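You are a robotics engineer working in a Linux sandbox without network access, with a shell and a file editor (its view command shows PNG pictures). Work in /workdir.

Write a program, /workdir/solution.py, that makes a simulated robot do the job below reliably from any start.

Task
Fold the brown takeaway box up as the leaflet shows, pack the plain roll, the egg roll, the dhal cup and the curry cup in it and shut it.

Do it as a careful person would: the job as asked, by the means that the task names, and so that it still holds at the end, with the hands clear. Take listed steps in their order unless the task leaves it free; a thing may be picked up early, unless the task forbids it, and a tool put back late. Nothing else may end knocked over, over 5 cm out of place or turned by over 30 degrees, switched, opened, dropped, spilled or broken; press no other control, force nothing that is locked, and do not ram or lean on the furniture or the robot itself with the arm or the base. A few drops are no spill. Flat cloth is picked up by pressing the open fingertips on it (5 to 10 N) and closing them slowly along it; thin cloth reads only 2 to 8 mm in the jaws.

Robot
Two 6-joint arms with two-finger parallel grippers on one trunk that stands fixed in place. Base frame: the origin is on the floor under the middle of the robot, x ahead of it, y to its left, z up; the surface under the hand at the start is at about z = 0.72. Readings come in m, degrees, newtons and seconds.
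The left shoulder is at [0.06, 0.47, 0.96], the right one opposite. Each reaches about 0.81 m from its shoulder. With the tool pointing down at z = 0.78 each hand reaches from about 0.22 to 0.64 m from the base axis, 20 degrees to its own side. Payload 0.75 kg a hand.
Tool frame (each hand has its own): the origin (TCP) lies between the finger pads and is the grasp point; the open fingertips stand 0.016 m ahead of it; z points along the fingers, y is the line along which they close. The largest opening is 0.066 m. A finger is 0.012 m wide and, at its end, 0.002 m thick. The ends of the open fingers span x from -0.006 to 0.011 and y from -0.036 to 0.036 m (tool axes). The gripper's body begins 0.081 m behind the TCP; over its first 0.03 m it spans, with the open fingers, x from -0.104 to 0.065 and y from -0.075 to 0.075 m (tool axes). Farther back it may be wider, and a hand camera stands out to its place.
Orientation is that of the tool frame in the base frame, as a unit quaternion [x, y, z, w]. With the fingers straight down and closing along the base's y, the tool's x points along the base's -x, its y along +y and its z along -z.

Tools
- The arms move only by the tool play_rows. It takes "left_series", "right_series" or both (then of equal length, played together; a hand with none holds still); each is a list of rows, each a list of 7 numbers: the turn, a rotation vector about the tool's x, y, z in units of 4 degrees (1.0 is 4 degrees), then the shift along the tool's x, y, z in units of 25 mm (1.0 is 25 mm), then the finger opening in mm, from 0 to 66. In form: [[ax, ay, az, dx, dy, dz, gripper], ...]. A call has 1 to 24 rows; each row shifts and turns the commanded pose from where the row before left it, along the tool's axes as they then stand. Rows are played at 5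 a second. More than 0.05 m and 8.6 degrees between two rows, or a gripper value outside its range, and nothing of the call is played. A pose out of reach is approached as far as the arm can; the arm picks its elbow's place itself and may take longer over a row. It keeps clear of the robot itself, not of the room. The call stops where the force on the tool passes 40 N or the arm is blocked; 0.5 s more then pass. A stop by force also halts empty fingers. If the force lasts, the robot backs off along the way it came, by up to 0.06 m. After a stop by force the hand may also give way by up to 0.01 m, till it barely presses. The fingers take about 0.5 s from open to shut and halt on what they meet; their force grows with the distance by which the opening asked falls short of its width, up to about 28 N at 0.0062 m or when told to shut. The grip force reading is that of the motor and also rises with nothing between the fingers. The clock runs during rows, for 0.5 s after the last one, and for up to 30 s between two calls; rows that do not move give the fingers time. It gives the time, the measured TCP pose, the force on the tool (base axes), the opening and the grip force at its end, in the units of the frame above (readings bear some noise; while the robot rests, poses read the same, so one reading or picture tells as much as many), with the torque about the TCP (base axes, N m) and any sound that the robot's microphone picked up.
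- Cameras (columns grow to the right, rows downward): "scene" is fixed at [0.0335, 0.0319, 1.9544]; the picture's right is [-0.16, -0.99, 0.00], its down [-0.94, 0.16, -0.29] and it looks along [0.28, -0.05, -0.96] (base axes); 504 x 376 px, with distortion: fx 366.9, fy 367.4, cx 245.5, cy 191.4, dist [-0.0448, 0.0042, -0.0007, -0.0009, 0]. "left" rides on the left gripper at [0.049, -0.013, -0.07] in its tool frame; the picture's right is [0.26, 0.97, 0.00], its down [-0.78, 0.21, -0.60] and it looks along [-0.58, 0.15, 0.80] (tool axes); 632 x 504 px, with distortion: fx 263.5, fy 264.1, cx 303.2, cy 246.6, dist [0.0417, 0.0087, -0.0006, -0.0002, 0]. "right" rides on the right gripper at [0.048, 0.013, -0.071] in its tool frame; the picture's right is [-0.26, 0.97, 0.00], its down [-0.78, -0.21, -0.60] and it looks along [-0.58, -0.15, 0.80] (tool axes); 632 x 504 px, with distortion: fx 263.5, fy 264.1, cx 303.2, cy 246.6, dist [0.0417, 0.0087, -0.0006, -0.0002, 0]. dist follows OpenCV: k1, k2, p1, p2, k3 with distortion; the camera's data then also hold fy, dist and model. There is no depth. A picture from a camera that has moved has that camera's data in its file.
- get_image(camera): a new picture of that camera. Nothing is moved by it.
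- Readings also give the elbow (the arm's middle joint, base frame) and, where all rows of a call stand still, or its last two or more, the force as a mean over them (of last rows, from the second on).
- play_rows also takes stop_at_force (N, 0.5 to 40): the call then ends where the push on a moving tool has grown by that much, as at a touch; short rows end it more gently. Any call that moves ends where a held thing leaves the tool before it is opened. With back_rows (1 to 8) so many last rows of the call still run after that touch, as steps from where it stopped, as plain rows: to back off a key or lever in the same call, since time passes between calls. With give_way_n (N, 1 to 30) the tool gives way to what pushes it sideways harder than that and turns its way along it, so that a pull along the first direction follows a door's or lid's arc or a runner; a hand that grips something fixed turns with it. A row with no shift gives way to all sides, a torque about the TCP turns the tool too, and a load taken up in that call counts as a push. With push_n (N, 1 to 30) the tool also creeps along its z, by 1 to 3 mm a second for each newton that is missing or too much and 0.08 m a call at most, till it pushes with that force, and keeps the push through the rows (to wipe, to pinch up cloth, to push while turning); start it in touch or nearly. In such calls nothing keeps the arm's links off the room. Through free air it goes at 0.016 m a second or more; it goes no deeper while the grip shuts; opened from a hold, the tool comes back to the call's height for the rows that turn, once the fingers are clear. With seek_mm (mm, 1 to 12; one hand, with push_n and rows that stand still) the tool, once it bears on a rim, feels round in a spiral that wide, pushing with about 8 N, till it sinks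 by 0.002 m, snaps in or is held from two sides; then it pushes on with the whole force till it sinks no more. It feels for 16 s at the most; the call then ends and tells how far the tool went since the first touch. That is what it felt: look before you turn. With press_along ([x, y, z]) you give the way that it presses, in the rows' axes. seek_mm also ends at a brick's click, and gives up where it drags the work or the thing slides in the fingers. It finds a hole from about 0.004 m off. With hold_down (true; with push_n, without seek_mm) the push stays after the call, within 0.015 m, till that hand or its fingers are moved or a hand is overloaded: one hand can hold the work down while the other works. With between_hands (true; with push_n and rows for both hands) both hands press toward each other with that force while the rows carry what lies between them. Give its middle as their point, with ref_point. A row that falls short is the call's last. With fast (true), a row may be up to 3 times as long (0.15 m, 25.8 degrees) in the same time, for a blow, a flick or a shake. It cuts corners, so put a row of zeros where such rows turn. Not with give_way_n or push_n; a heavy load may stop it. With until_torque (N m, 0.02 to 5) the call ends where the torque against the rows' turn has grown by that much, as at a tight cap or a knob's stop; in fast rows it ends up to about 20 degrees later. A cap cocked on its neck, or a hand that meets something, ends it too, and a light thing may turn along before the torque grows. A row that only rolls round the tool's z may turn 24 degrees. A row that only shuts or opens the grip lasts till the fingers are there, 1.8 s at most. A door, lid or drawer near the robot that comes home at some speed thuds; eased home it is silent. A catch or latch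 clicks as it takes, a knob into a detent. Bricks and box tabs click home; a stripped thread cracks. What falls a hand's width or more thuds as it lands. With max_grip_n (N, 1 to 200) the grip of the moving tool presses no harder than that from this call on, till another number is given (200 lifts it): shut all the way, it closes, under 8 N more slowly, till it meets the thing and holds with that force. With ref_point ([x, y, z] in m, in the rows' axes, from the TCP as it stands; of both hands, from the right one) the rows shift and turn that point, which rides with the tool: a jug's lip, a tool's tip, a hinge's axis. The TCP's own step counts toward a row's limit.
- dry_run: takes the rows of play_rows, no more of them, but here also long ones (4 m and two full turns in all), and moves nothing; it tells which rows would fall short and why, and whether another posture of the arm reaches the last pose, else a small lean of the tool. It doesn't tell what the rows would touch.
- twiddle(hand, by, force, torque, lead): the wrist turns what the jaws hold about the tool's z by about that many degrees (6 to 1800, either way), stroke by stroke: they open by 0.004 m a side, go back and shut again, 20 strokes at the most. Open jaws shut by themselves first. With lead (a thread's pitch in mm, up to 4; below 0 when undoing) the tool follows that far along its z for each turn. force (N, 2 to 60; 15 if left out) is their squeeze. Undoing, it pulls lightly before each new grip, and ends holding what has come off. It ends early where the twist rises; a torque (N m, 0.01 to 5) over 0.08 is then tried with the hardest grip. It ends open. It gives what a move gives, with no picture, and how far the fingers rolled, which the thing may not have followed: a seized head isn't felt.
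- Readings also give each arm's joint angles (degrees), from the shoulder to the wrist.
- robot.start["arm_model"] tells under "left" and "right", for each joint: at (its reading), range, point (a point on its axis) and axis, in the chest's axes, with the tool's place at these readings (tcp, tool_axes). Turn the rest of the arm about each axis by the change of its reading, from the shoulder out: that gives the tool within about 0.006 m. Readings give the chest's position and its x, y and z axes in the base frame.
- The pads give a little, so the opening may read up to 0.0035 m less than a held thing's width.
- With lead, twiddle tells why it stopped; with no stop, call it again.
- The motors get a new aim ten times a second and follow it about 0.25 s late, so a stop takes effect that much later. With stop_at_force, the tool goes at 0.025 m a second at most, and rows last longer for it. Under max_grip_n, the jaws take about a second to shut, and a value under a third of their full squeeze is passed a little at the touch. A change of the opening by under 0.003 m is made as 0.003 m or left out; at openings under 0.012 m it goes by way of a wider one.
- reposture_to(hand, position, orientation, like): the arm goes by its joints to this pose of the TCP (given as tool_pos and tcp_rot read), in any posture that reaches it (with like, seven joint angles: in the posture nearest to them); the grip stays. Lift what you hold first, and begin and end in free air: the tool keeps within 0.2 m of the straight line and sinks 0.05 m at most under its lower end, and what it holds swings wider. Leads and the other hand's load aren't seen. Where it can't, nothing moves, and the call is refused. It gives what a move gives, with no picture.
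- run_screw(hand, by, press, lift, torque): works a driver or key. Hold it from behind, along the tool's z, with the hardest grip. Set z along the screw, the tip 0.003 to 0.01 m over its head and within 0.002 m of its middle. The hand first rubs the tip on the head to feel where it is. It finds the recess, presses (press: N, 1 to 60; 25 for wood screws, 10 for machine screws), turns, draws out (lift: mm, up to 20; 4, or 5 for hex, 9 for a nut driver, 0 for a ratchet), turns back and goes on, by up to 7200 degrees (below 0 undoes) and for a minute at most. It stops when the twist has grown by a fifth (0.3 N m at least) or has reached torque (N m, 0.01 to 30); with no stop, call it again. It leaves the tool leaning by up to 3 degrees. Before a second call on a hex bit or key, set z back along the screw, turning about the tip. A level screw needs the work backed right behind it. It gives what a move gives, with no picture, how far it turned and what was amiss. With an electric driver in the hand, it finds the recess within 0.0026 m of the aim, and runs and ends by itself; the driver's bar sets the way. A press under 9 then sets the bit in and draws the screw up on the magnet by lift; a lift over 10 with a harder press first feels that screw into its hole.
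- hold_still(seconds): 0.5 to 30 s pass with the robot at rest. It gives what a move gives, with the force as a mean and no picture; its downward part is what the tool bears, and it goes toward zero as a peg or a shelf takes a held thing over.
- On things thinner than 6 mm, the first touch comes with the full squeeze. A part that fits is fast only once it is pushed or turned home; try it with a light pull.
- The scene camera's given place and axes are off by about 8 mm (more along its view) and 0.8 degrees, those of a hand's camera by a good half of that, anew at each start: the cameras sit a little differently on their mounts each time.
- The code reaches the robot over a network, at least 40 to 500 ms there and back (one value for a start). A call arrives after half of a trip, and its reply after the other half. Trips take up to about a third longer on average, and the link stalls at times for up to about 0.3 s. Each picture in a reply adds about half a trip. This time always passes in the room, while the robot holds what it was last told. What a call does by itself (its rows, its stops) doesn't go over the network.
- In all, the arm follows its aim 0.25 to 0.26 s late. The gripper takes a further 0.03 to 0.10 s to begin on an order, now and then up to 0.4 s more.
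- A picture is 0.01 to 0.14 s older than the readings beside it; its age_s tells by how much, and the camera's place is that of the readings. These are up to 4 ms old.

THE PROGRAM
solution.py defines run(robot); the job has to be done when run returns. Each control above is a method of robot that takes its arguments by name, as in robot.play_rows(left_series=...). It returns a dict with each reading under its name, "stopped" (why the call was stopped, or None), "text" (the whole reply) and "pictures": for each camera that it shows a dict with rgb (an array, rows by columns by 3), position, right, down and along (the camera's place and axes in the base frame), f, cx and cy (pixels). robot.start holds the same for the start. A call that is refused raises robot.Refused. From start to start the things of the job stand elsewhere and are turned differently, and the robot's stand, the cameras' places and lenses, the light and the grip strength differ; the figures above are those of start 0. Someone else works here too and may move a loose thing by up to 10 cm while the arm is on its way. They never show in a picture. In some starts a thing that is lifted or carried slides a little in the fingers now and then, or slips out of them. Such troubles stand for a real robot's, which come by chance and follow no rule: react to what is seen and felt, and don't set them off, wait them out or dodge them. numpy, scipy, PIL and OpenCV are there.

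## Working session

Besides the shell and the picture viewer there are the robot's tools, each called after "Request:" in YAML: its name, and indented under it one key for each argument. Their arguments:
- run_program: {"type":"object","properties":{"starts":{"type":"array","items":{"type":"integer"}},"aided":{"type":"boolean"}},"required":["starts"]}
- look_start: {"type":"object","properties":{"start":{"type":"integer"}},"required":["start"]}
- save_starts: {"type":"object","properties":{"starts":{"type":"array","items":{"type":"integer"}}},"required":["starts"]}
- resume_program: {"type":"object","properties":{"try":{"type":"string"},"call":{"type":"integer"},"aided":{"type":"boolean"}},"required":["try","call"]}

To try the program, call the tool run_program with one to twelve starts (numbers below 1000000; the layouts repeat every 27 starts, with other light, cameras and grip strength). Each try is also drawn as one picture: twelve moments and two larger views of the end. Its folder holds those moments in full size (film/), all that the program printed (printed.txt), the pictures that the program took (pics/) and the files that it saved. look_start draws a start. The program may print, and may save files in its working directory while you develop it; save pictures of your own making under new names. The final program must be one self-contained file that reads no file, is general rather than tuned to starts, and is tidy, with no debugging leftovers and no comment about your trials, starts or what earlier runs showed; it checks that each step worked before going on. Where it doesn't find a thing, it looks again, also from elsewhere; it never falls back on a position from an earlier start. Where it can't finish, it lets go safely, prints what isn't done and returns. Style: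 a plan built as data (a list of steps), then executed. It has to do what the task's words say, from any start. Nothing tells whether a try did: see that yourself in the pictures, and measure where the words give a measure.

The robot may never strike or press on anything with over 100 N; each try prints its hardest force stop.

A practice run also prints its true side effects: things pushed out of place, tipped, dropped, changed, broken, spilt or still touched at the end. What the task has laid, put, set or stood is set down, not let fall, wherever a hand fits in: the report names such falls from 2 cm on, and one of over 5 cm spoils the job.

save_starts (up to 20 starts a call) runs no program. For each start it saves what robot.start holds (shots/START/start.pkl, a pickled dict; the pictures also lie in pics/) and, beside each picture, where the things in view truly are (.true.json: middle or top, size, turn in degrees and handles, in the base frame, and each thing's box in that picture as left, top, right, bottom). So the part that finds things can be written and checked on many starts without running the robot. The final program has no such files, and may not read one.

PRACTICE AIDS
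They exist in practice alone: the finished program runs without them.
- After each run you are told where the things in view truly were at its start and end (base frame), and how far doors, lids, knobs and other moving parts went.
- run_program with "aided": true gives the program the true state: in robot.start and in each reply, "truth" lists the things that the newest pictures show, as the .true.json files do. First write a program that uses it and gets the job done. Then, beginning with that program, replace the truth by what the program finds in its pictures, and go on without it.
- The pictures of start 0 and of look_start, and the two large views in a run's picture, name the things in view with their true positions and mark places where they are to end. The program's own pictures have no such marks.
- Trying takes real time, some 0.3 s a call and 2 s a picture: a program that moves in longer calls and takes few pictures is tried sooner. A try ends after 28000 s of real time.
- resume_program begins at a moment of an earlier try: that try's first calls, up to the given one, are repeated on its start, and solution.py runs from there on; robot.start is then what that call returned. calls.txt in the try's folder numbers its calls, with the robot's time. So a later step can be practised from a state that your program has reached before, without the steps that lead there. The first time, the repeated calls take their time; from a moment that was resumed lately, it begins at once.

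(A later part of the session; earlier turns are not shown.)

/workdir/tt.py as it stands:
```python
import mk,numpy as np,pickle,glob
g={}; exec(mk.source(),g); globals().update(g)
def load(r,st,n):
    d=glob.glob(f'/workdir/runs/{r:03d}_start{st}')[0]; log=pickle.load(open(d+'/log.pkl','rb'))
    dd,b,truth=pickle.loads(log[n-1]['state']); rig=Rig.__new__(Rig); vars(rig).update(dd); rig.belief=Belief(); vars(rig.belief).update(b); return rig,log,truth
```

```bash
cd /workdir && python3 lt.py 92; sed -n '670,740p' runs/092_start51/out.txt | cut -c1-250
```

```text
-- runs/092_start51
#646 tuck  BW 90 lid 64 LF  53 tip  -97,100 | boxerr y  0.7 | l  66, 55 r -155,138 
#647 genex BW 90 lid 64 LF  53 tip  -97,100 | boxerr y  2.3 | l  65, 55 r -156,139 seen 93 61 54
#650 sweep BW 87 lid 66 LF  85 tip  -77, 85 | boxerr y  4.3 | l  65, 54 r  -70,103 
#651 sweep BW 85 lid 71 LF 105 tip  -62, 72 | boxerr y  4.3 | l  65, 54 r  -66, 88 
#652 sweep BW 88 lid 62 LF 115 tip  -54, 86 | boxerr y  6.3 | l  63, 59 r  -62, 89 
#653 sweep BW 90 lid 68 LF 116 tip  -59, 64 | boxerr y  7.3 | l  57, 56 r  -66, 56 
#654 press BW 86 lid 75 LF  65 tip  -91, 72 | boxerr y 14.3 | l  56, 59 r -104, 64 
#655 press BW 86 lid 81 LF  39 tip -105, 69 | boxerr y 12.3 | l  55, 60 r -116, 59 
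-- runs/092_start72
#681 tuck  BW 90 lid 54 LF  53 tip  -86,130 | boxerr y -1.7 | l  65, 59 r -157,140 
#682 genex BW 90 lid 54 LF  53 tip  -86,130 | boxerr y -3.1 | l  66, 59 r -156,141 seen 92 52 53
#685 sweep BW 90 lid 63 LF  83 tip  -81, 86 | boxerr y -2.1 | l  60, 56 r  -72,104 
#686 sweep BW 85 lid 72 LF  97 tip  -68, 71 | boxerr y -3.1 | l  61, 56 r  -66, 91 
#687 sweep BW 87 lid 80 LF 106 tip  -63, 43 | boxerr y -3.1 | l  59, 52 r  -69, 58 
#688 press BW 87 lid 81 LF  93 tip  -73, 41 | boxerr y -3.1 | l  59, 53 r -101, 73 
#689 press BW 88 lid 95 LF  85 tip  -72,  2 | boxerr y -4.1 | l  60, 47 r -101, 73 
-- runs/092_start75
-- runs/092_start76
#664 tuck  BW 90 lid 59 LF  52 tip  -92,117 | boxerr y  2.3 | l  62, 59 r -155,139 
#665 genex BW 90 lid 59 LF  52 tip  -92,117 | boxerr y -0.3 | l  66, 59 r -151,140 seen 91 56 53
#668 sweep BW 90 lid 63 LF  88 tip  -77, 86 | boxerr y  3.7 | l  62, 56 r  -70,105 
#669 sweep BW 90 lid 62 LF 115 tip  -58, 80 | boxerr y  4.7 | l  61, 58 r  -65, 90 
#670 sweep BW 90 lid 72 LF 122 tip  -55, 56 | boxerr y  6.7 | l  56, 55 r  -66, 57 
#671 press BW 87 lid 83 LF  93 tip  -73, 35 | boxerr y  7.7 | l  57, 53 r -101, 71 
#672 press BW 90 lid 92 LF  88 tip  -73,  2 | boxerr y  6.7 | l  55, 47 r -101, 72 
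-- runs/092_start77
#681 tuck  BW 90 lid 61 LF  52 tip  -95,110 | boxerr y  3.5 | l  64, 56 r -153,139 
#682 genex BW 90 lid 61 LF  52 tip  -95,110 | boxerr y  5.1 | l  63, 57 r -154,140 seen 93 58 52
#685 sweep BW 88 lid 64 LF  82 tip  -79, 89 | boxerr y  5.1 | l  63, 56 r  -71,104 
#686 sweep BW 85 lid 70 LF 100 tip  -65, 76 | boxerr y  5.1 | l  63, 56 r  -65, 90 
#687 sweep BW 89 lid 74 LF 111 tip  -62, 54 | boxerr y  5.1 | l  58, 54 r  -68, 57 
#688 press BW 87 lid 86 LF  92 tip  -73, 28 | boxerr y  5.1 | l  60, 50 r -101, 72 
#689 press BW 90 lid 92 LF  88 tip  -72,  2 | boxerr y  5.1 | l  57, 47 r -102, 72 
-- runs/092_start78
#621 tuck  BW 90 lid 57 LF  53 tip  -90,122 | boxerr y  1.2 | l  62, 60 r -155,137 
#622 genex BW 90 lid 57 LF  53 tip  -90,122 | boxerr y  2.5 | l  61, 60 r -156,137 seen 92 54 52
#625 sweep BW 90 lid 63 LF  83 tip  -80, 87 | boxerr y  4.5 | l  59, 58 r  -72,104 
#626 sweep BW 85 lid 70 LF 102 tip  -64, 74 | boxerr y  4.5 | l  61, 56 r  -66, 91 
#627 sweep BW 90 lid 72 LF 114 tip  -61, 54 | boxerr y  4.5 | l  55, 55 r  -69, 58 
#628 press BW 87 lid 80 LF  93 tip  -73, 44 | boxerr y  4.5 | l  57, 54 r -102, 70 
#629 press BW 88 lid 95 LF  85 tip  -73,  3 | boxerr y  4.5 | l  57, 46 r -102, 70 
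-- runs/092_start79
#665 tuck  BW 90 lid 54 LF  53 tip  -87,129 | boxerr y  9.8 | l  65, 59 r -160,137 
#666 genex BW 90 lid 54 LF  53 tip  -87,129 | boxerr y  9.1 | l  66, 59 r -159,137 seen 91 53 49
#669 sweep BW 90 lid 62 LF  85 tip  -79, 89 | boxerr y 11.1 | l  61, 58 r  -74,104 
#670 sweep BW 85 lid 72 LF 101 tip  -65, 70 | boxerr y 10.1 | l  61, 56 r  -66, 90 
#671 sweep BW 86 lid 80 LF 109 tip  -61, 43 | boxerr y 10.1 | l  59, 54 r  -70, 57 
#672 press BW 87 lid 84 LF  92 tip  -73, 34 | boxerr y 10.1 | l  59, 53 r -100, 71 
#673 press BW 89 lid 93 LF  87 tip  -72,  2 | boxerr y 10.1 | l  58, 49 r -100, 71 
-- runs/092_start80
#666 tuck  BW 90 lid 56 LF  52 tip  -89,125 | boxerr y  1.0 | l  62, 61 r -155,140 
#667 genex BW 90 lid 56 LF  52 tip  -89,125 | boxerr y  0.8 | l  62, 61 r -155,140 seen 91 55 48
#670 sweep BW 90 lid 61 LF  84 tip  -79, 90 | boxerr y  0.8 | l  59, 59 r  -72,105 
#671 sweep BW 86 lid 70 LF  99 tip  -67, 75 | boxerr y  1.8 | l  61, 57 r  -67, 91 
#672 sweep BW 90 lid 74 LF 113 tip  -62, 51 | boxerr y  1.8 | l  56, 55 r  -70, 57 
#673 press BW 87 lid 82 LF  93 tip  -73, 41 | boxerr y  1.8 | l  59, 54 r -101, 71 
#674 press BW 88 lid 95 LF  85 tip  -73,  3 | boxerr y  0.8 | l  57, 47 r -102, 70 
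-- runs/092_start81
#675 tuck  BW 90 lid 57 LF  53 tip  -90,121 | boxerr y  4.1 | l  60, 60 r -160,140 
#676 genex BW 90 lid 57 LF  53 tip  -90,121 | boxerr y  3.6 | l  61, 60 r -158,141 seen 91 56 49
#679 sweep BW 90 lid 63 LF  84 tip  -80, 87 | boxerr y  5.6 | l  57, 58 r  -73,104 
#680 sweep BW 85 lid 70 LF 102 tip  -64, 74 | boxerr y  5.6 | l  59, 57 r  -66, 91 
#681 sweep BW 89 lid 74 LF 112 tip  -61, 52 | boxerr y  5.6 | l  54, 56 r  -70, 59 
#682 press BW 87 lid 82 LF  93 tip  -73, 38 | boxerr y  6.6 | l  56, 53 r -104, 74 
#683 press BW 88 lid 95 LF  85 tip  -72,  2 | boxerr y  5.6 | l  56, 47 r -105, 74 
-- runs/092_start83
#639 tuck  BW 90 lid 59 LF  52 tip  -92,116 | boxerr y  4.7 | l  63, 59 r -155,139 
#640 genex BW 90 lid 59 LF  52 tip  -92,117 | boxerr y  4.7 | l  63, 59 r -155,139 seen 92 56 52
#643 sweep BW 90 lid 62 LF  83 tip  -80, 89 | boxerr y  5.7 | l  61, 57 r  -73,105 
#644 sweep BW 85 lid 70 LF 103 tip  -64, 74 | boxerr y  5.7 | l  63, 55 r  -66, 88 
#645 sweep BW 90 lid 72 LF 115 tip  -60, 56 | boxerr y  5.7 | l  57, 55 r  -68, 57 
#646 press BW 87 lid 82 LF  93 tip  -73, 38 | boxerr y  6.7 | l  60, 52 r -101, 71 
#647 press BW 88 lid 95 LF  85 tip  -72,  2 | boxerr y  6.7 | l  59, 46 r -101, 71 
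-- runs/092_start84
#635 tuck  BW 90 lid 57 LF  52 tip  -90,122 | boxerr y -6.4 | l  65, 60 r -157,136 
#636 genex BW 90 lid 57 LF  52 tip  -90,122 | boxerr y -5.5 | l  65, 60 r -157,137 seen 92 54 49
#639 sweep BW 90 lid 61 LF  86 tip  -79, 89 | boxerr y -4.5 | l  62, 58 r  -72,104 
#640 sweep BW 86 lid 70 LF  98 tip  -67, 73 | boxerr y -4.5 | l  64, 58 r  -66, 92 
#641 sweep BW 86 lid 68 LF 103 tip  -63, 77 | boxerr y -3.5 | l  63, 59 r  -65, 93 
#642 sweep BW 90 lid 74 LF 115 tip  -59, 53 | boxerr y -2.5 | l  58, 56 r  -68, 58 
#643 press BW 87 lid 82 LF  93 tip  -73, 39 | boxerr y -2.5 | l  60, 54 r  -99, 73 
#644 press BW 88 lid 95 LF  85 tip  -73,  3 | boxerr y -3.5 | l  61, 49 r  -99, 73 
-- runs/092_start85
#684 tuck  BW 90 lid 56 LF  53 tip  -88,126 | boxerr y -2.6 | l  63, 61 r -154,140 
#685 genex BW 90 lid 56 LF  53 tip  -88,126 | boxerr y -4.1 | l  64, 61 r -153,140 seen 92 53 49
#688 sweep BW 90 lid 62 LF  84 tip  -80, 88 | boxerr y -1.1 | l  59, 58 r  -73,105 
#689 sweep BW 88 lid 67 LF 104 tip  -65, 75 | boxerr y -1.1 | l  60, 57 r  -68, 90 
#690 sweep BW 90 lid 73 LF 114 tip  -61, 53 | boxerr y -0.1 | l  56, 55 r  -69, 58 
#691 press BW 87 lid 81 LF  93 tip  -73, 42 | boxerr y -0.1 | l  59, 53 r -100, 72 
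#692 press BW 88 lid 95 LF  85 tip  -73,  3 | boxerr y -0.1 | l  58, 47 r -102, 71 
#632 travel<approach r -12,-109,78 e-12,11,0 F-5,-4,3 w0.0/23 |
#633 travel<approach r -12,-106,37 e-5,5,1 F-5,-5,3 w0.0/24 |
#634 LOOK r m0.83 at 411,163,0 err -2,2,0.1 LBE=90(86)?
#635 approach<shut_lid r 0,-89,35 e0,1,0 F-6,-8,2 w0.0/24 |
#636 approach<shut_lid l 1,262,131 e1,-1,1 F0,2,3 w65.9/0 |
#637 approach<shut_lid l 0,236,122 e0,2,0 F2,1,3 w65.9/0 |
#638 drive<lead_over l -1,74,204 e-1,1,0 F1,1,-3 w39.9/0 | lid=6
#639 drive<lead_over l -3,-28,151 e-3,1,-5 F-4,4,2 w40.0/1 | lid=46 LF=62
#640 drive<lead_over l -4,-11,146 e-4,-1,-3 F0,0,3 w0.0/21 | LF=54
#641 drive<lead_over l -6,46,84 e-6,-3,-5 F-4,3,3 w0.0/21 | BW=90 LBE=90 lid=54 CC=413,196,737,-112
#642 drive<lead_over l -7,67,57 e-7,-2,-5 F-1,3,5 w65.9/1 |
#643 drive<lead_over l -3,66,55 e-3,3,-5 F-1,1,-2 w58.2/1 | lid=64
#644 lead_over<shut_lid r 4,-140,64 e4,-1,-1 F6,5,-4 w0.0/24 |
#645 tuck<<genexpr> r 1,-155,138 e1,-2,0 F0,0,-4 w0.0/24 |
#646 drive<tuck l -2,66,55 e-2,3,-5 F-2,2,-1 w58.0/0 |
#647 LOOK r m0.77 at 411,164,-0 err -1,2,0.8 LBE=90(90)? LLW=96(96)?
#648 tuck<<genexpr> r -5,-116,132 e-5,1,1 F-4,-4,2 w0.0/23 |
#649 tuck<<genexpr> r -4,-82,121 e-1,1,1 F-6,-6,1 w0.0/24 |
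#650 drive<sweep l -6,65,54 e-6,1,-7 F0,3,-2 w58.0/0 r -2,-70,103 e-2,4,0 F-6,-10,3 w0.0/23 | BW=87 lid=66 LF=85 CC=414,193,737,-112 DC=415,133,737,50
#651 drive<sweep l -3,65,54 e-1,1,-1 F0,5,-2 w58.1/0 r 2,-66,88 e2,1,-1 F-4,-10,4 w0.0/23 | BW=85 lid=71 LF=105
#652 drive<sweep l -2,63,59 e-2,0,-1 F-1,4,-3 w58.1/0 r -3,-62,89 e-3,4,0 F-5,-8,3 w0.0/24 | box=415,158,-1 BW=88 lid=62 LF=115 DC=416,131,737,50 ER=369,162,736,1 PR=469,163,736,0
#653 drive<sweep l -1,57,56 e-1,-3,0 F-1,5,1 w57.8/0 r -5,-66,56 e-5,5,-1 F-6,-8,2 w0.0/24 | BW=90 lid=68 CC=416,191,737,-113
#654 drive<press_home l 2,56,59 e2,-3,8 F-3,0,10 w55.9/3 r 3,-104,64 e3,-4,-9 F7,6,-7 w0.0/24 | box=418,150,-1 BW=86 lid=75 LF=65 CC=418,184,737,-113 DC=419,122,737,49 ER=372,153,736,0 PR=472,154,736,-1
#655 drive<press_home l 6,55,60 e6,-3,14 F-9,7,30 w53.6/2 | box=422,152,0 lid=81 LF=39 CC=422,186,737,-112 DC=425,124,737,50 ER=377,154,736,2 PR=476,157,736,1
#656 tuck<<genexpr> r 3,-155,138 e3,-3,0 F4,4,-4 w0.0/24 | box=421,154,0 LLW=94 lid=92 LF=-16 RLW=92 CC=421,189,737,-112 DC=423,127,737,51 ER=376,157,736,2 PR=475,160,736,1
#657 drive<tuck l -7,67,50 e-7,4,-10 F-1,0,3 w58.7/0 | box=416,158,1 lid=74 LF=5 CC=415,192,737,-110 DC=418,130,737,52 ER=370,160,736,3 PR=470,165,736,2
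#658 LOOK r m0.56 at 415,161,1 err -1,3,0.5 LBE=90(89)? BW=93(86) lid=56(74) LLW=93(94)? LF=53(5)
#659 tuck<<genexpr> r 1,-118,113 e1,-2,0 F-4,-3,3 w0.0/23 |
#660 tuck<<genexpr> r 12,-92,100 e3,-3,-1 F-7,-10,4 w0.0/24 | box=421,167,4 CC=419,200,737,-108 DC=425,138,737,54 ER=375,166,736,5 PR=475,175,736,4
#661 drive<sweep l 0,73,58 e0,9,-4 F-2,8,11 w59.5/2 r 10,-78,106 e10,-4,4 F-4,-12,1 w0.0/23 | box=423,163,1 lid=63 LF=53 CC=423,196,737,-110 DC=426,134,737,52 ER=378,164,736,3 PR=478,169,736,2
#662 drive<sweep l -1,65,60 e-1,1,-1 F-1,6,3 w58.8/0 r 3,-65,86 e3,0,-2 F-4,-11,2 w0.0/23 | box=420,157,-1 BW=90 lid=55 LF=94 CC=421,192,737,-113 DC=422,129,737,49 ER=375,161,736,0 PR=475,162,736,0
#663 drive<sweep l -1,59,58 e-1,-1,2 F-2,8,6 w58.7/0 r -2,-66,55 e-2,3,-3 F-5,-10,3 w0.0/24 | box=419,152,-3 lid=65 LF=108 CC=420,187,737,-115 DC=419,124,737,47 ER=373,158,736,-1 PR=473,155,736,-2
#664 drive<press_home l 3,56,61 e3,-4,10 F-4,2,13 w56.6/3 r -6,-99,63 e-6,1,-10 F5,4,-7 w0.0/23 | box=420,143,-5 BW=85 lid=72 LF=68 CC=423,177,737,-117 DC=419,114,737,45 ER=375,150,736,-4 PR=475,143,736,-5
#665 drive<press_home l 6,60,50 e6,1,4 F-2,3,20 w52.4/2 | box=427,155,-1 BW=88 lid=93 LF=-40 CC=428,190,737,-113 DC=429,126,737,49 ER=382,159,736,0 PR=482,159,736,0
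#666 release<shut_lid | LF=-44
#667 release<shut_lid l -1,66,63 e-1,3,-3 F4,-3,-3 w51.7/0 | box=425,158,-1 lid=78 LF=-7 CC=426,193,737,-113 DC=428,129,737,49 ER=380,161,736,1 PR=480,163,736,0
#668 release<shut_lid l 0,84,141 e0,1,-2 F0,0,-3 w51.7/0 | BW=62 lid=56
#669 travel<park l -75,420,261 e0,0,1 F6,1,0 w65.7/0 | LBE=87
#670 travel<shut_lid r -49,-83,127 e-2,1,0 F1,0,2 w65.5/0 |
shut the lid: the lid has sprung open
#672 let_go<recover l -76,420,261 e-1,0,0 F4,1,1 w65.7/0 |
#673 let_go<recover r -50,-83,126 e-2,1,0 F1,0,1 w65.5/0 |
#674 let_go<recover r -60,-101,181 e-1,0,-2 F6,10,0 w65.5/0 |
#675 travel<park r -69,-716,256 e-2,1,-8 F5,-2,1 w65.5/0 | BW=52
#676 travel<park r -108,-735,250 e-1,1,-2 F5,-2,1 w65.5/0 |
#677 LOOK s m0.89 at 423,155,-2 err -2,-3,-1.4 LBE=90(87)? BW=50(52) lid=52(56) LF=50(-6)?
== 29 shut the lid (after #677, 2310s)
#678 travel<approach l -3,176,228 e-1,0,-1 F-5,0,1 w65.7/0 |
#679 LOOK l m0.69 at 422,155,-2 err -3,-3,-1.2 LBE=90(87)? LF=50(-6)?
#680 travel<approach r -13,-108,82 e-13,12,4 F-6,-5,3 w0.0/24 |
#681 travel<approach r -12,-105,42 e-6,7,3 F-3,-3,3 w0.0/23 |
#682 LOOK r m0.82 at 423,156,-2 err -2,-2,-1.1 LBE=90(87)? LF=50(-6)?
#683 approach<shut_lid r -2,-87,37 e-2,3,2 F-6,-7,2 w0.0/24 |
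#684 approach<shut_lid l -1,142,200 e-1,1,-4 F1,1,3 w65.7/0 |
#685 approach<shut_lid l 0,115,187 e0,0,-3 F0,0,3 w65.7/0 |
#686 drive<lead_over l 24,8,174 e24,30,11 F-6,17,20 w40.9/4 | box=442,146,-8 BW=61 lid=61 LF=60 RLW=89 CC=450,180,737,-120 DC=443,116,737,42 ER=399,155,736,-6 PR=502,144,736,-8
#687 drive<lead_over l 27,-1,171 e27,28,15 F-5,16,23 w41.4/6 | box=445,145,-9 LF=63 RBE=110 RLW=87 CC=453,178,737,-121 DC=446,115,737,41 ER=400,149,736,-7 PR=506,136,736,-9
#688 drive<lead_over l 27,12,165 e27,22,15 F1,16,24 w0.0/22 | box=446,144,723,-9,1 BW=68 lid=58 LF=12 RLW=84 CC=454,177,740,-121,1 ER=398,137,738,-7,1 PR=508,125,738,-11,1
#689 drive<lead_over l 21,61,99 e21,12,10 F1,11,20 w0.0/22 | box=446,144,-9 LBE=125 RBE=125 CC=454,178,737,-121 ER=398,137,736,-7 PR=510,123,736,-12
#690 drive<lead_over l -3,70,54 e-3,1,-8 F0,3,2 w65.9/0 | box=434,157,-3 BW=86 LBE=89 lid=64 RBE=89 CC=438,191,737,-115 DC=437,127,737,48 ER=388,144,736,-1 PR=500,143,736,-6
#691 drive<lead_over l -3,67,51 e-3,4,-9 F0,1,-3 w58.2/0 | BW=90 lid=72
#692 lead_over<shut_lid r 1,-138,65 e1,1,0 F5,5,-4 w0.0/23 |
#693 tuck<<genexpr> r -1,-153,142 e-1,0,2 F0,-1,-4 w0.0/23 | RLW=87
#694 drive<tuck l -2,67,51 e-2,4,-9 F0,2,-2 w58.1/0 |
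#695 LOOK r m0.53 at 431,156,-3 err -3,-1,0.0 LBE=90(90)? lid=57(72) RLW=93(87) LLW=88(93) LF=48(12)
#696 tuck<<genexpr> r -2,-124,115 e-2,3,3 F0,1,2 w0.0/24 |
#697 tuck<<genexpr> r 6,-99,99 e2,-1,0 F-7,-13,2 w0.0/24 | box=439,161,0 BW=86 lid=75 LF=26 CC=442,195,737,-112 DC=444,131,737,50 ER=394,146,736,2 PR=506,149,736,-3
#698 drive<sweep l -4,67,50 e-4,3,-11 F1,2,3 w58.2/0 r -18,-60,107 e-18,14,4 F-6,-6,2 w0.0/23 | box=445,153,0 LF=13 CC=448,187,737,-112 DC=451,123,737,50 ER=400,138,736,2 PR=513,142,736,-3
#699 drive<sweep l -8,58,50 e-8,-5,-10 F0,2,-4 w58.2/1 r -21,-51,94 e-21,16,5 F-4,-5,3 w0.0/23 | box=443,146,1 lid=77 CC=445,181,737,-111 DC=449,117,737,52 ER=398,131,736,3 PR=511,137,737,-1
#700 drive<sweep l -9,54,46 e-9,-7,-10 F0,1,-5 w58.2/0 r -17,-55,64 e-17,15,6 F-4,-5,4 w0.0/23 | BW=90 lid=88
#701 drive<press_home l -8,58,47 e-8,-2,-5 F-4,2,4 w55.7/2 r -4,-94,74 e-4,6,1 F7,6,-3 w0.0/24 | LF=8
```

```bash
cd /workdir && for d in runs/090_start* runs/092_start*; do grep -E "drive<press_home" $d/out.txt | head -2 | cut -c1-175 | sed "s/^/${d:5} /" | sed 's/drive<press_home//; s/ w[0-9.]*\/[0-9]*//g'; done; grep -n "def jacobian" -A12 src/b_kin.py
```

```text
090_start51 #647  l 4,59,60 e4,-1,9 F-6,3,6 r 1,-104,69 e1,-3,-3 F6,5,-6 | box=419,152,-3 BW=86 lid=74 LF=50 CC=419,188,737,-115 DC=420,126,737,47 ER=373,1
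090_start51 #648  l 6,59,49 e6,1,4 F-2,1,14 | box=425,158,0 lid=92 LF=-32 CC=423,193,737,-113 DC=427,131,737,49 ER=378,159,736,1 PR=479,161,736,0
090_start55 #759  l 0,56,54 e0,-3,3 F-2,0,1 r 1,-100,73 e1,1,0 F6,7,-5 | BW=87 lid=82 LF=93 DC=414,123,737,136 PR=468,157,736,-1
090_start55 #760  l -1,55,47 e-1,-3,1 F-5,2,8 | lid=95 LF=85
090_start59 #671  l -4,61,54 e-4,2,2 F-5,1,2 r 4,-101,72 e4,0,-1 F5,6,-4 | BW=87 lid=81 LF=93
090_start59 #672  l -4,60,47 e-4,1,1 F-6,2,11 | lid=95 LF=85
090_start61 #635  l -2,60,53 e-2,1,2 F-3,1,1 r 4,-103,72 e4,-3,-1 F5,5,-4 | lid=82 LF=93 CC=419,188,737,-123 PR=470,153,736,0
090_start61 #636  l -2,59,47 e-2,1,1 F-3,2,10 | lid=95 LF=85
090_start63 #637  l 0,58,54 e0,-1,3 F0,0,1 r 2,-100,72 e2,0,0 F4,6,-5 | lid=80 LF=93
090_start63 #638  l -2,57,46 e-2,-1,0 F-4,2,8 | box=415,162,-2 lid=95 LF=85 CC=416,196,737,-27 DC=411,131,737,-139 ER=363,161,736,-2 PR=465,165,736,-2
090_start65 #632  l -5,59,56 e-5,0,4 F-2,1,2 r 5,-101,71 e5,-1,-1 F5,7,-4 | BW=86 lid=79 LF=93 RBE=89 PR=461,165,736,-1
090_start65 #633  l -5,58,47 e-5,-1,1 F-3,0,6 | lid=95 LF=85
090_start69 #646  l 1,58,54 e1,-1,3 F-1,1,2 r 3,-101,72 e3,-1,-1 F5,7,-4 | BW=87 lid=80 LF=93
090_start69 #647  l 1,57,47 e1,-2,1 F-3,2,8 | lid=95 LF=85
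090_start70 #718  l 0,59,55 e0,0,4 F-1,1,1 r 4,-100,72 e4,0,0 F6,6,-5 | BW=87 lid=80 LF=93
090_start70 #719  l 0,57,48 e0,-2,2 F-5,1,7 | lid=95 LF=85
090_start71 #656  l 1,60,53 e1,1,1 F-1,2,1 r 6,-100,71 e6,0,-1 F7,7,-4 | BW=87 lid=83 LF=93
090_start71 #657  l 1,57,47 e1,-2,2 F-7,4,13 | lid=94 LF=86
090_start72 #646  l 3,63,56 e3,4,5 F-2,3,3 r 7,-103,75 e7,-2,2 F7,6,-4 |
090_start72 #647  l 5,57,62 e5,-1,16 F-12,11,33 | box=419,164,1 BW=90 lid=73 LF=96 CC=414,203,737,-151 DC=422,143,737,-28 ER=366,168,736,0 PR=470,171,736,1
090_start73 #644  l 1,57,53 e1,-2,2 F-2,2,2 r 5,-101,72 e5,-1,-1 F7,6,-4 | lid=81 LF=93
090_start73 #645  l 1,56,47 e1,-3,1 F-4,2,7 | lid=95 LF=85
090_start74 #643  l 1,58,56 e1,-2,5 F-2,1,2 r 2,-101,71 e2,0,-1 F5,6,-4 | lid=80 LF=93
090_start74 #644  l 0,56,48 e0,-3,2 F-3,1,10 | lid=95 LF=85
092_start51 #654  l 2,56,59 e2,-3,8 F-3,0,10 r 3,-104,64 e3,-4,-9 F7,6,-7 | box=418,150,-1 BW=86 lid=75 LF=65 CC=418,184,737,-113 DC=419,122,737,49 ER=372,
092_start51 #655  l 6,55,60 e6,-3,14 F-9,7,30 | box=422,152,0 lid=81 LF=39 CC=422,186,737,-112 DC=425,124,737,50 ER=377,154,736,2 PR=476,157,736,1
092_start72 #688  l -1,59,53 e-1,-1,1 F-3,1,3 r 6,-101,73 e6,0,0 F7,6,-6 | LF=93
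092_start72 #689  l -1,60,47 e-1,1,1 F-4,3,12 | BW=88 lid=95 LF=85 CC=415,199,737,-146 DC=418,141,737,-35 PR=469,166,736,0
092_start76 #671  l 3,57,53 e3,-2,2 F-2,2,2 r 4,-101,71 e4,-1,-2 F6,5,-4 | BW=87 lid=83 LF=93 RBE=89
092_start76 #672  l 1,55,47 e1,-4,1 F-6,4,14 | BW=90 lid=92 LF=88
092_start77 #688  l -1,60,50 e-1,1,-1 F-2,1,1 r 3,-101,72 e3,-1,-1 F6,5,-4 | lid=86 LF=92
092_start77 #689  l -2,57,47 e-2,-1,2 F-7,3,16 | lid=92 LF=88
092_start78 #628  l 1,57,54 e1,-2,3 F-2,0,1 r 6,-102,70 e6,-1,-3 F6,7,-5 | BW=87 lid=80 LF=93
092_start78 #629  l 0,57,46 e0,-1,0 F-4,3,10 | lid=95 LF=85
092_start79 #672  l -1,59,53 e-1,-1,1 F-3,-1,2 r 1,-100,71 e1,1,-2 F6,5,-6 | lid=84 LF=92 CC=417,184,737,169
092_start79 #673  l -1,58,49 e-1,0,3 F-7,4,16 | BW=89 lid=93 LF=87
092_start80 #673  l 1,59,54 e1,0,2 F-2,1,1 r 3,-101,71 e3,-1,-2 F6,5,-5 | BW=87 lid=82 LF=93 ER=368,167,736,0
092_start80 #674  l 1,57,47 e1,-1,2 F-5,3,10 | lid=95 LF=85
092_start81 #682  l 0,56,53 e0,-3,2 F-2,2,1 r 5,-104,74 e5,-4,1 F5,5,-4 | BW=87 lid=82 LF=93
092_start81 #683  l 1,56,47 e1,-3,1 F-4,2,10 | lid=95 LF=85
092_start83 #646  l -2,60,52 e-2,1,1 F-4,2,0 r 2,-101,71 e2,0,-1 F6,6,-4 | box=413,152,-1 BW=87 lid=82 LF=93 DC=414,128,737,-171
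092_start83 #647  l -2,59,46 e-2,0,0 F-6,3,9 | lid=95 LF=85
092_start84 #643  l 2,60,54 e2,1,3 F0,-1,2 r 3,-99,73 e3,2,1 F6,6,-4 | BW=87 lid=82 LF=93
092_start84 #644  l 1,61,49 e1,2,3 F-6,4,16 | lid=95 LF=85
092_start85 #691  l -1,59,53 e-1,-1,2 F-3,1,0 r 1,-100,72 e1,0,-1 F5,6,-5 | BW=87 lid=81 LF=93 RBE=89
092_start85 #692  l -1,58,47 e-1,-1,1 F-5,3,9 | lid=95 LF=85
32:def jacobian(hand, q):
33-    T, points, axes = links(hand, q)
34-    return np.vstack([np.cross(axes, T[:3, 3] - points).T, axes.T])
35-
36-
37-def solve_joints(hand, T, near):
38-    """The joint angles for a tool frame that lie nearest to those given, or None beyond the reach."""
39-    wrist = T[:3, 3] - HAND_LENGTH * T[:3, 2] - SHOULDERS[hand]
40-    out, upper = np.hypot(wrist[0], wrist[1]), np.linalg.norm(UPPER_ARM)
41-    span = np.hypot(out, wrist[2])
42-    if not 0.05 < span < upper + FOREARM - 1e-4:
43-        return None
44-    at_shoulder = np.arccos((upper ** 2 + span ** 2 - FOREARM ** 2) / (2 * upper * span))
```

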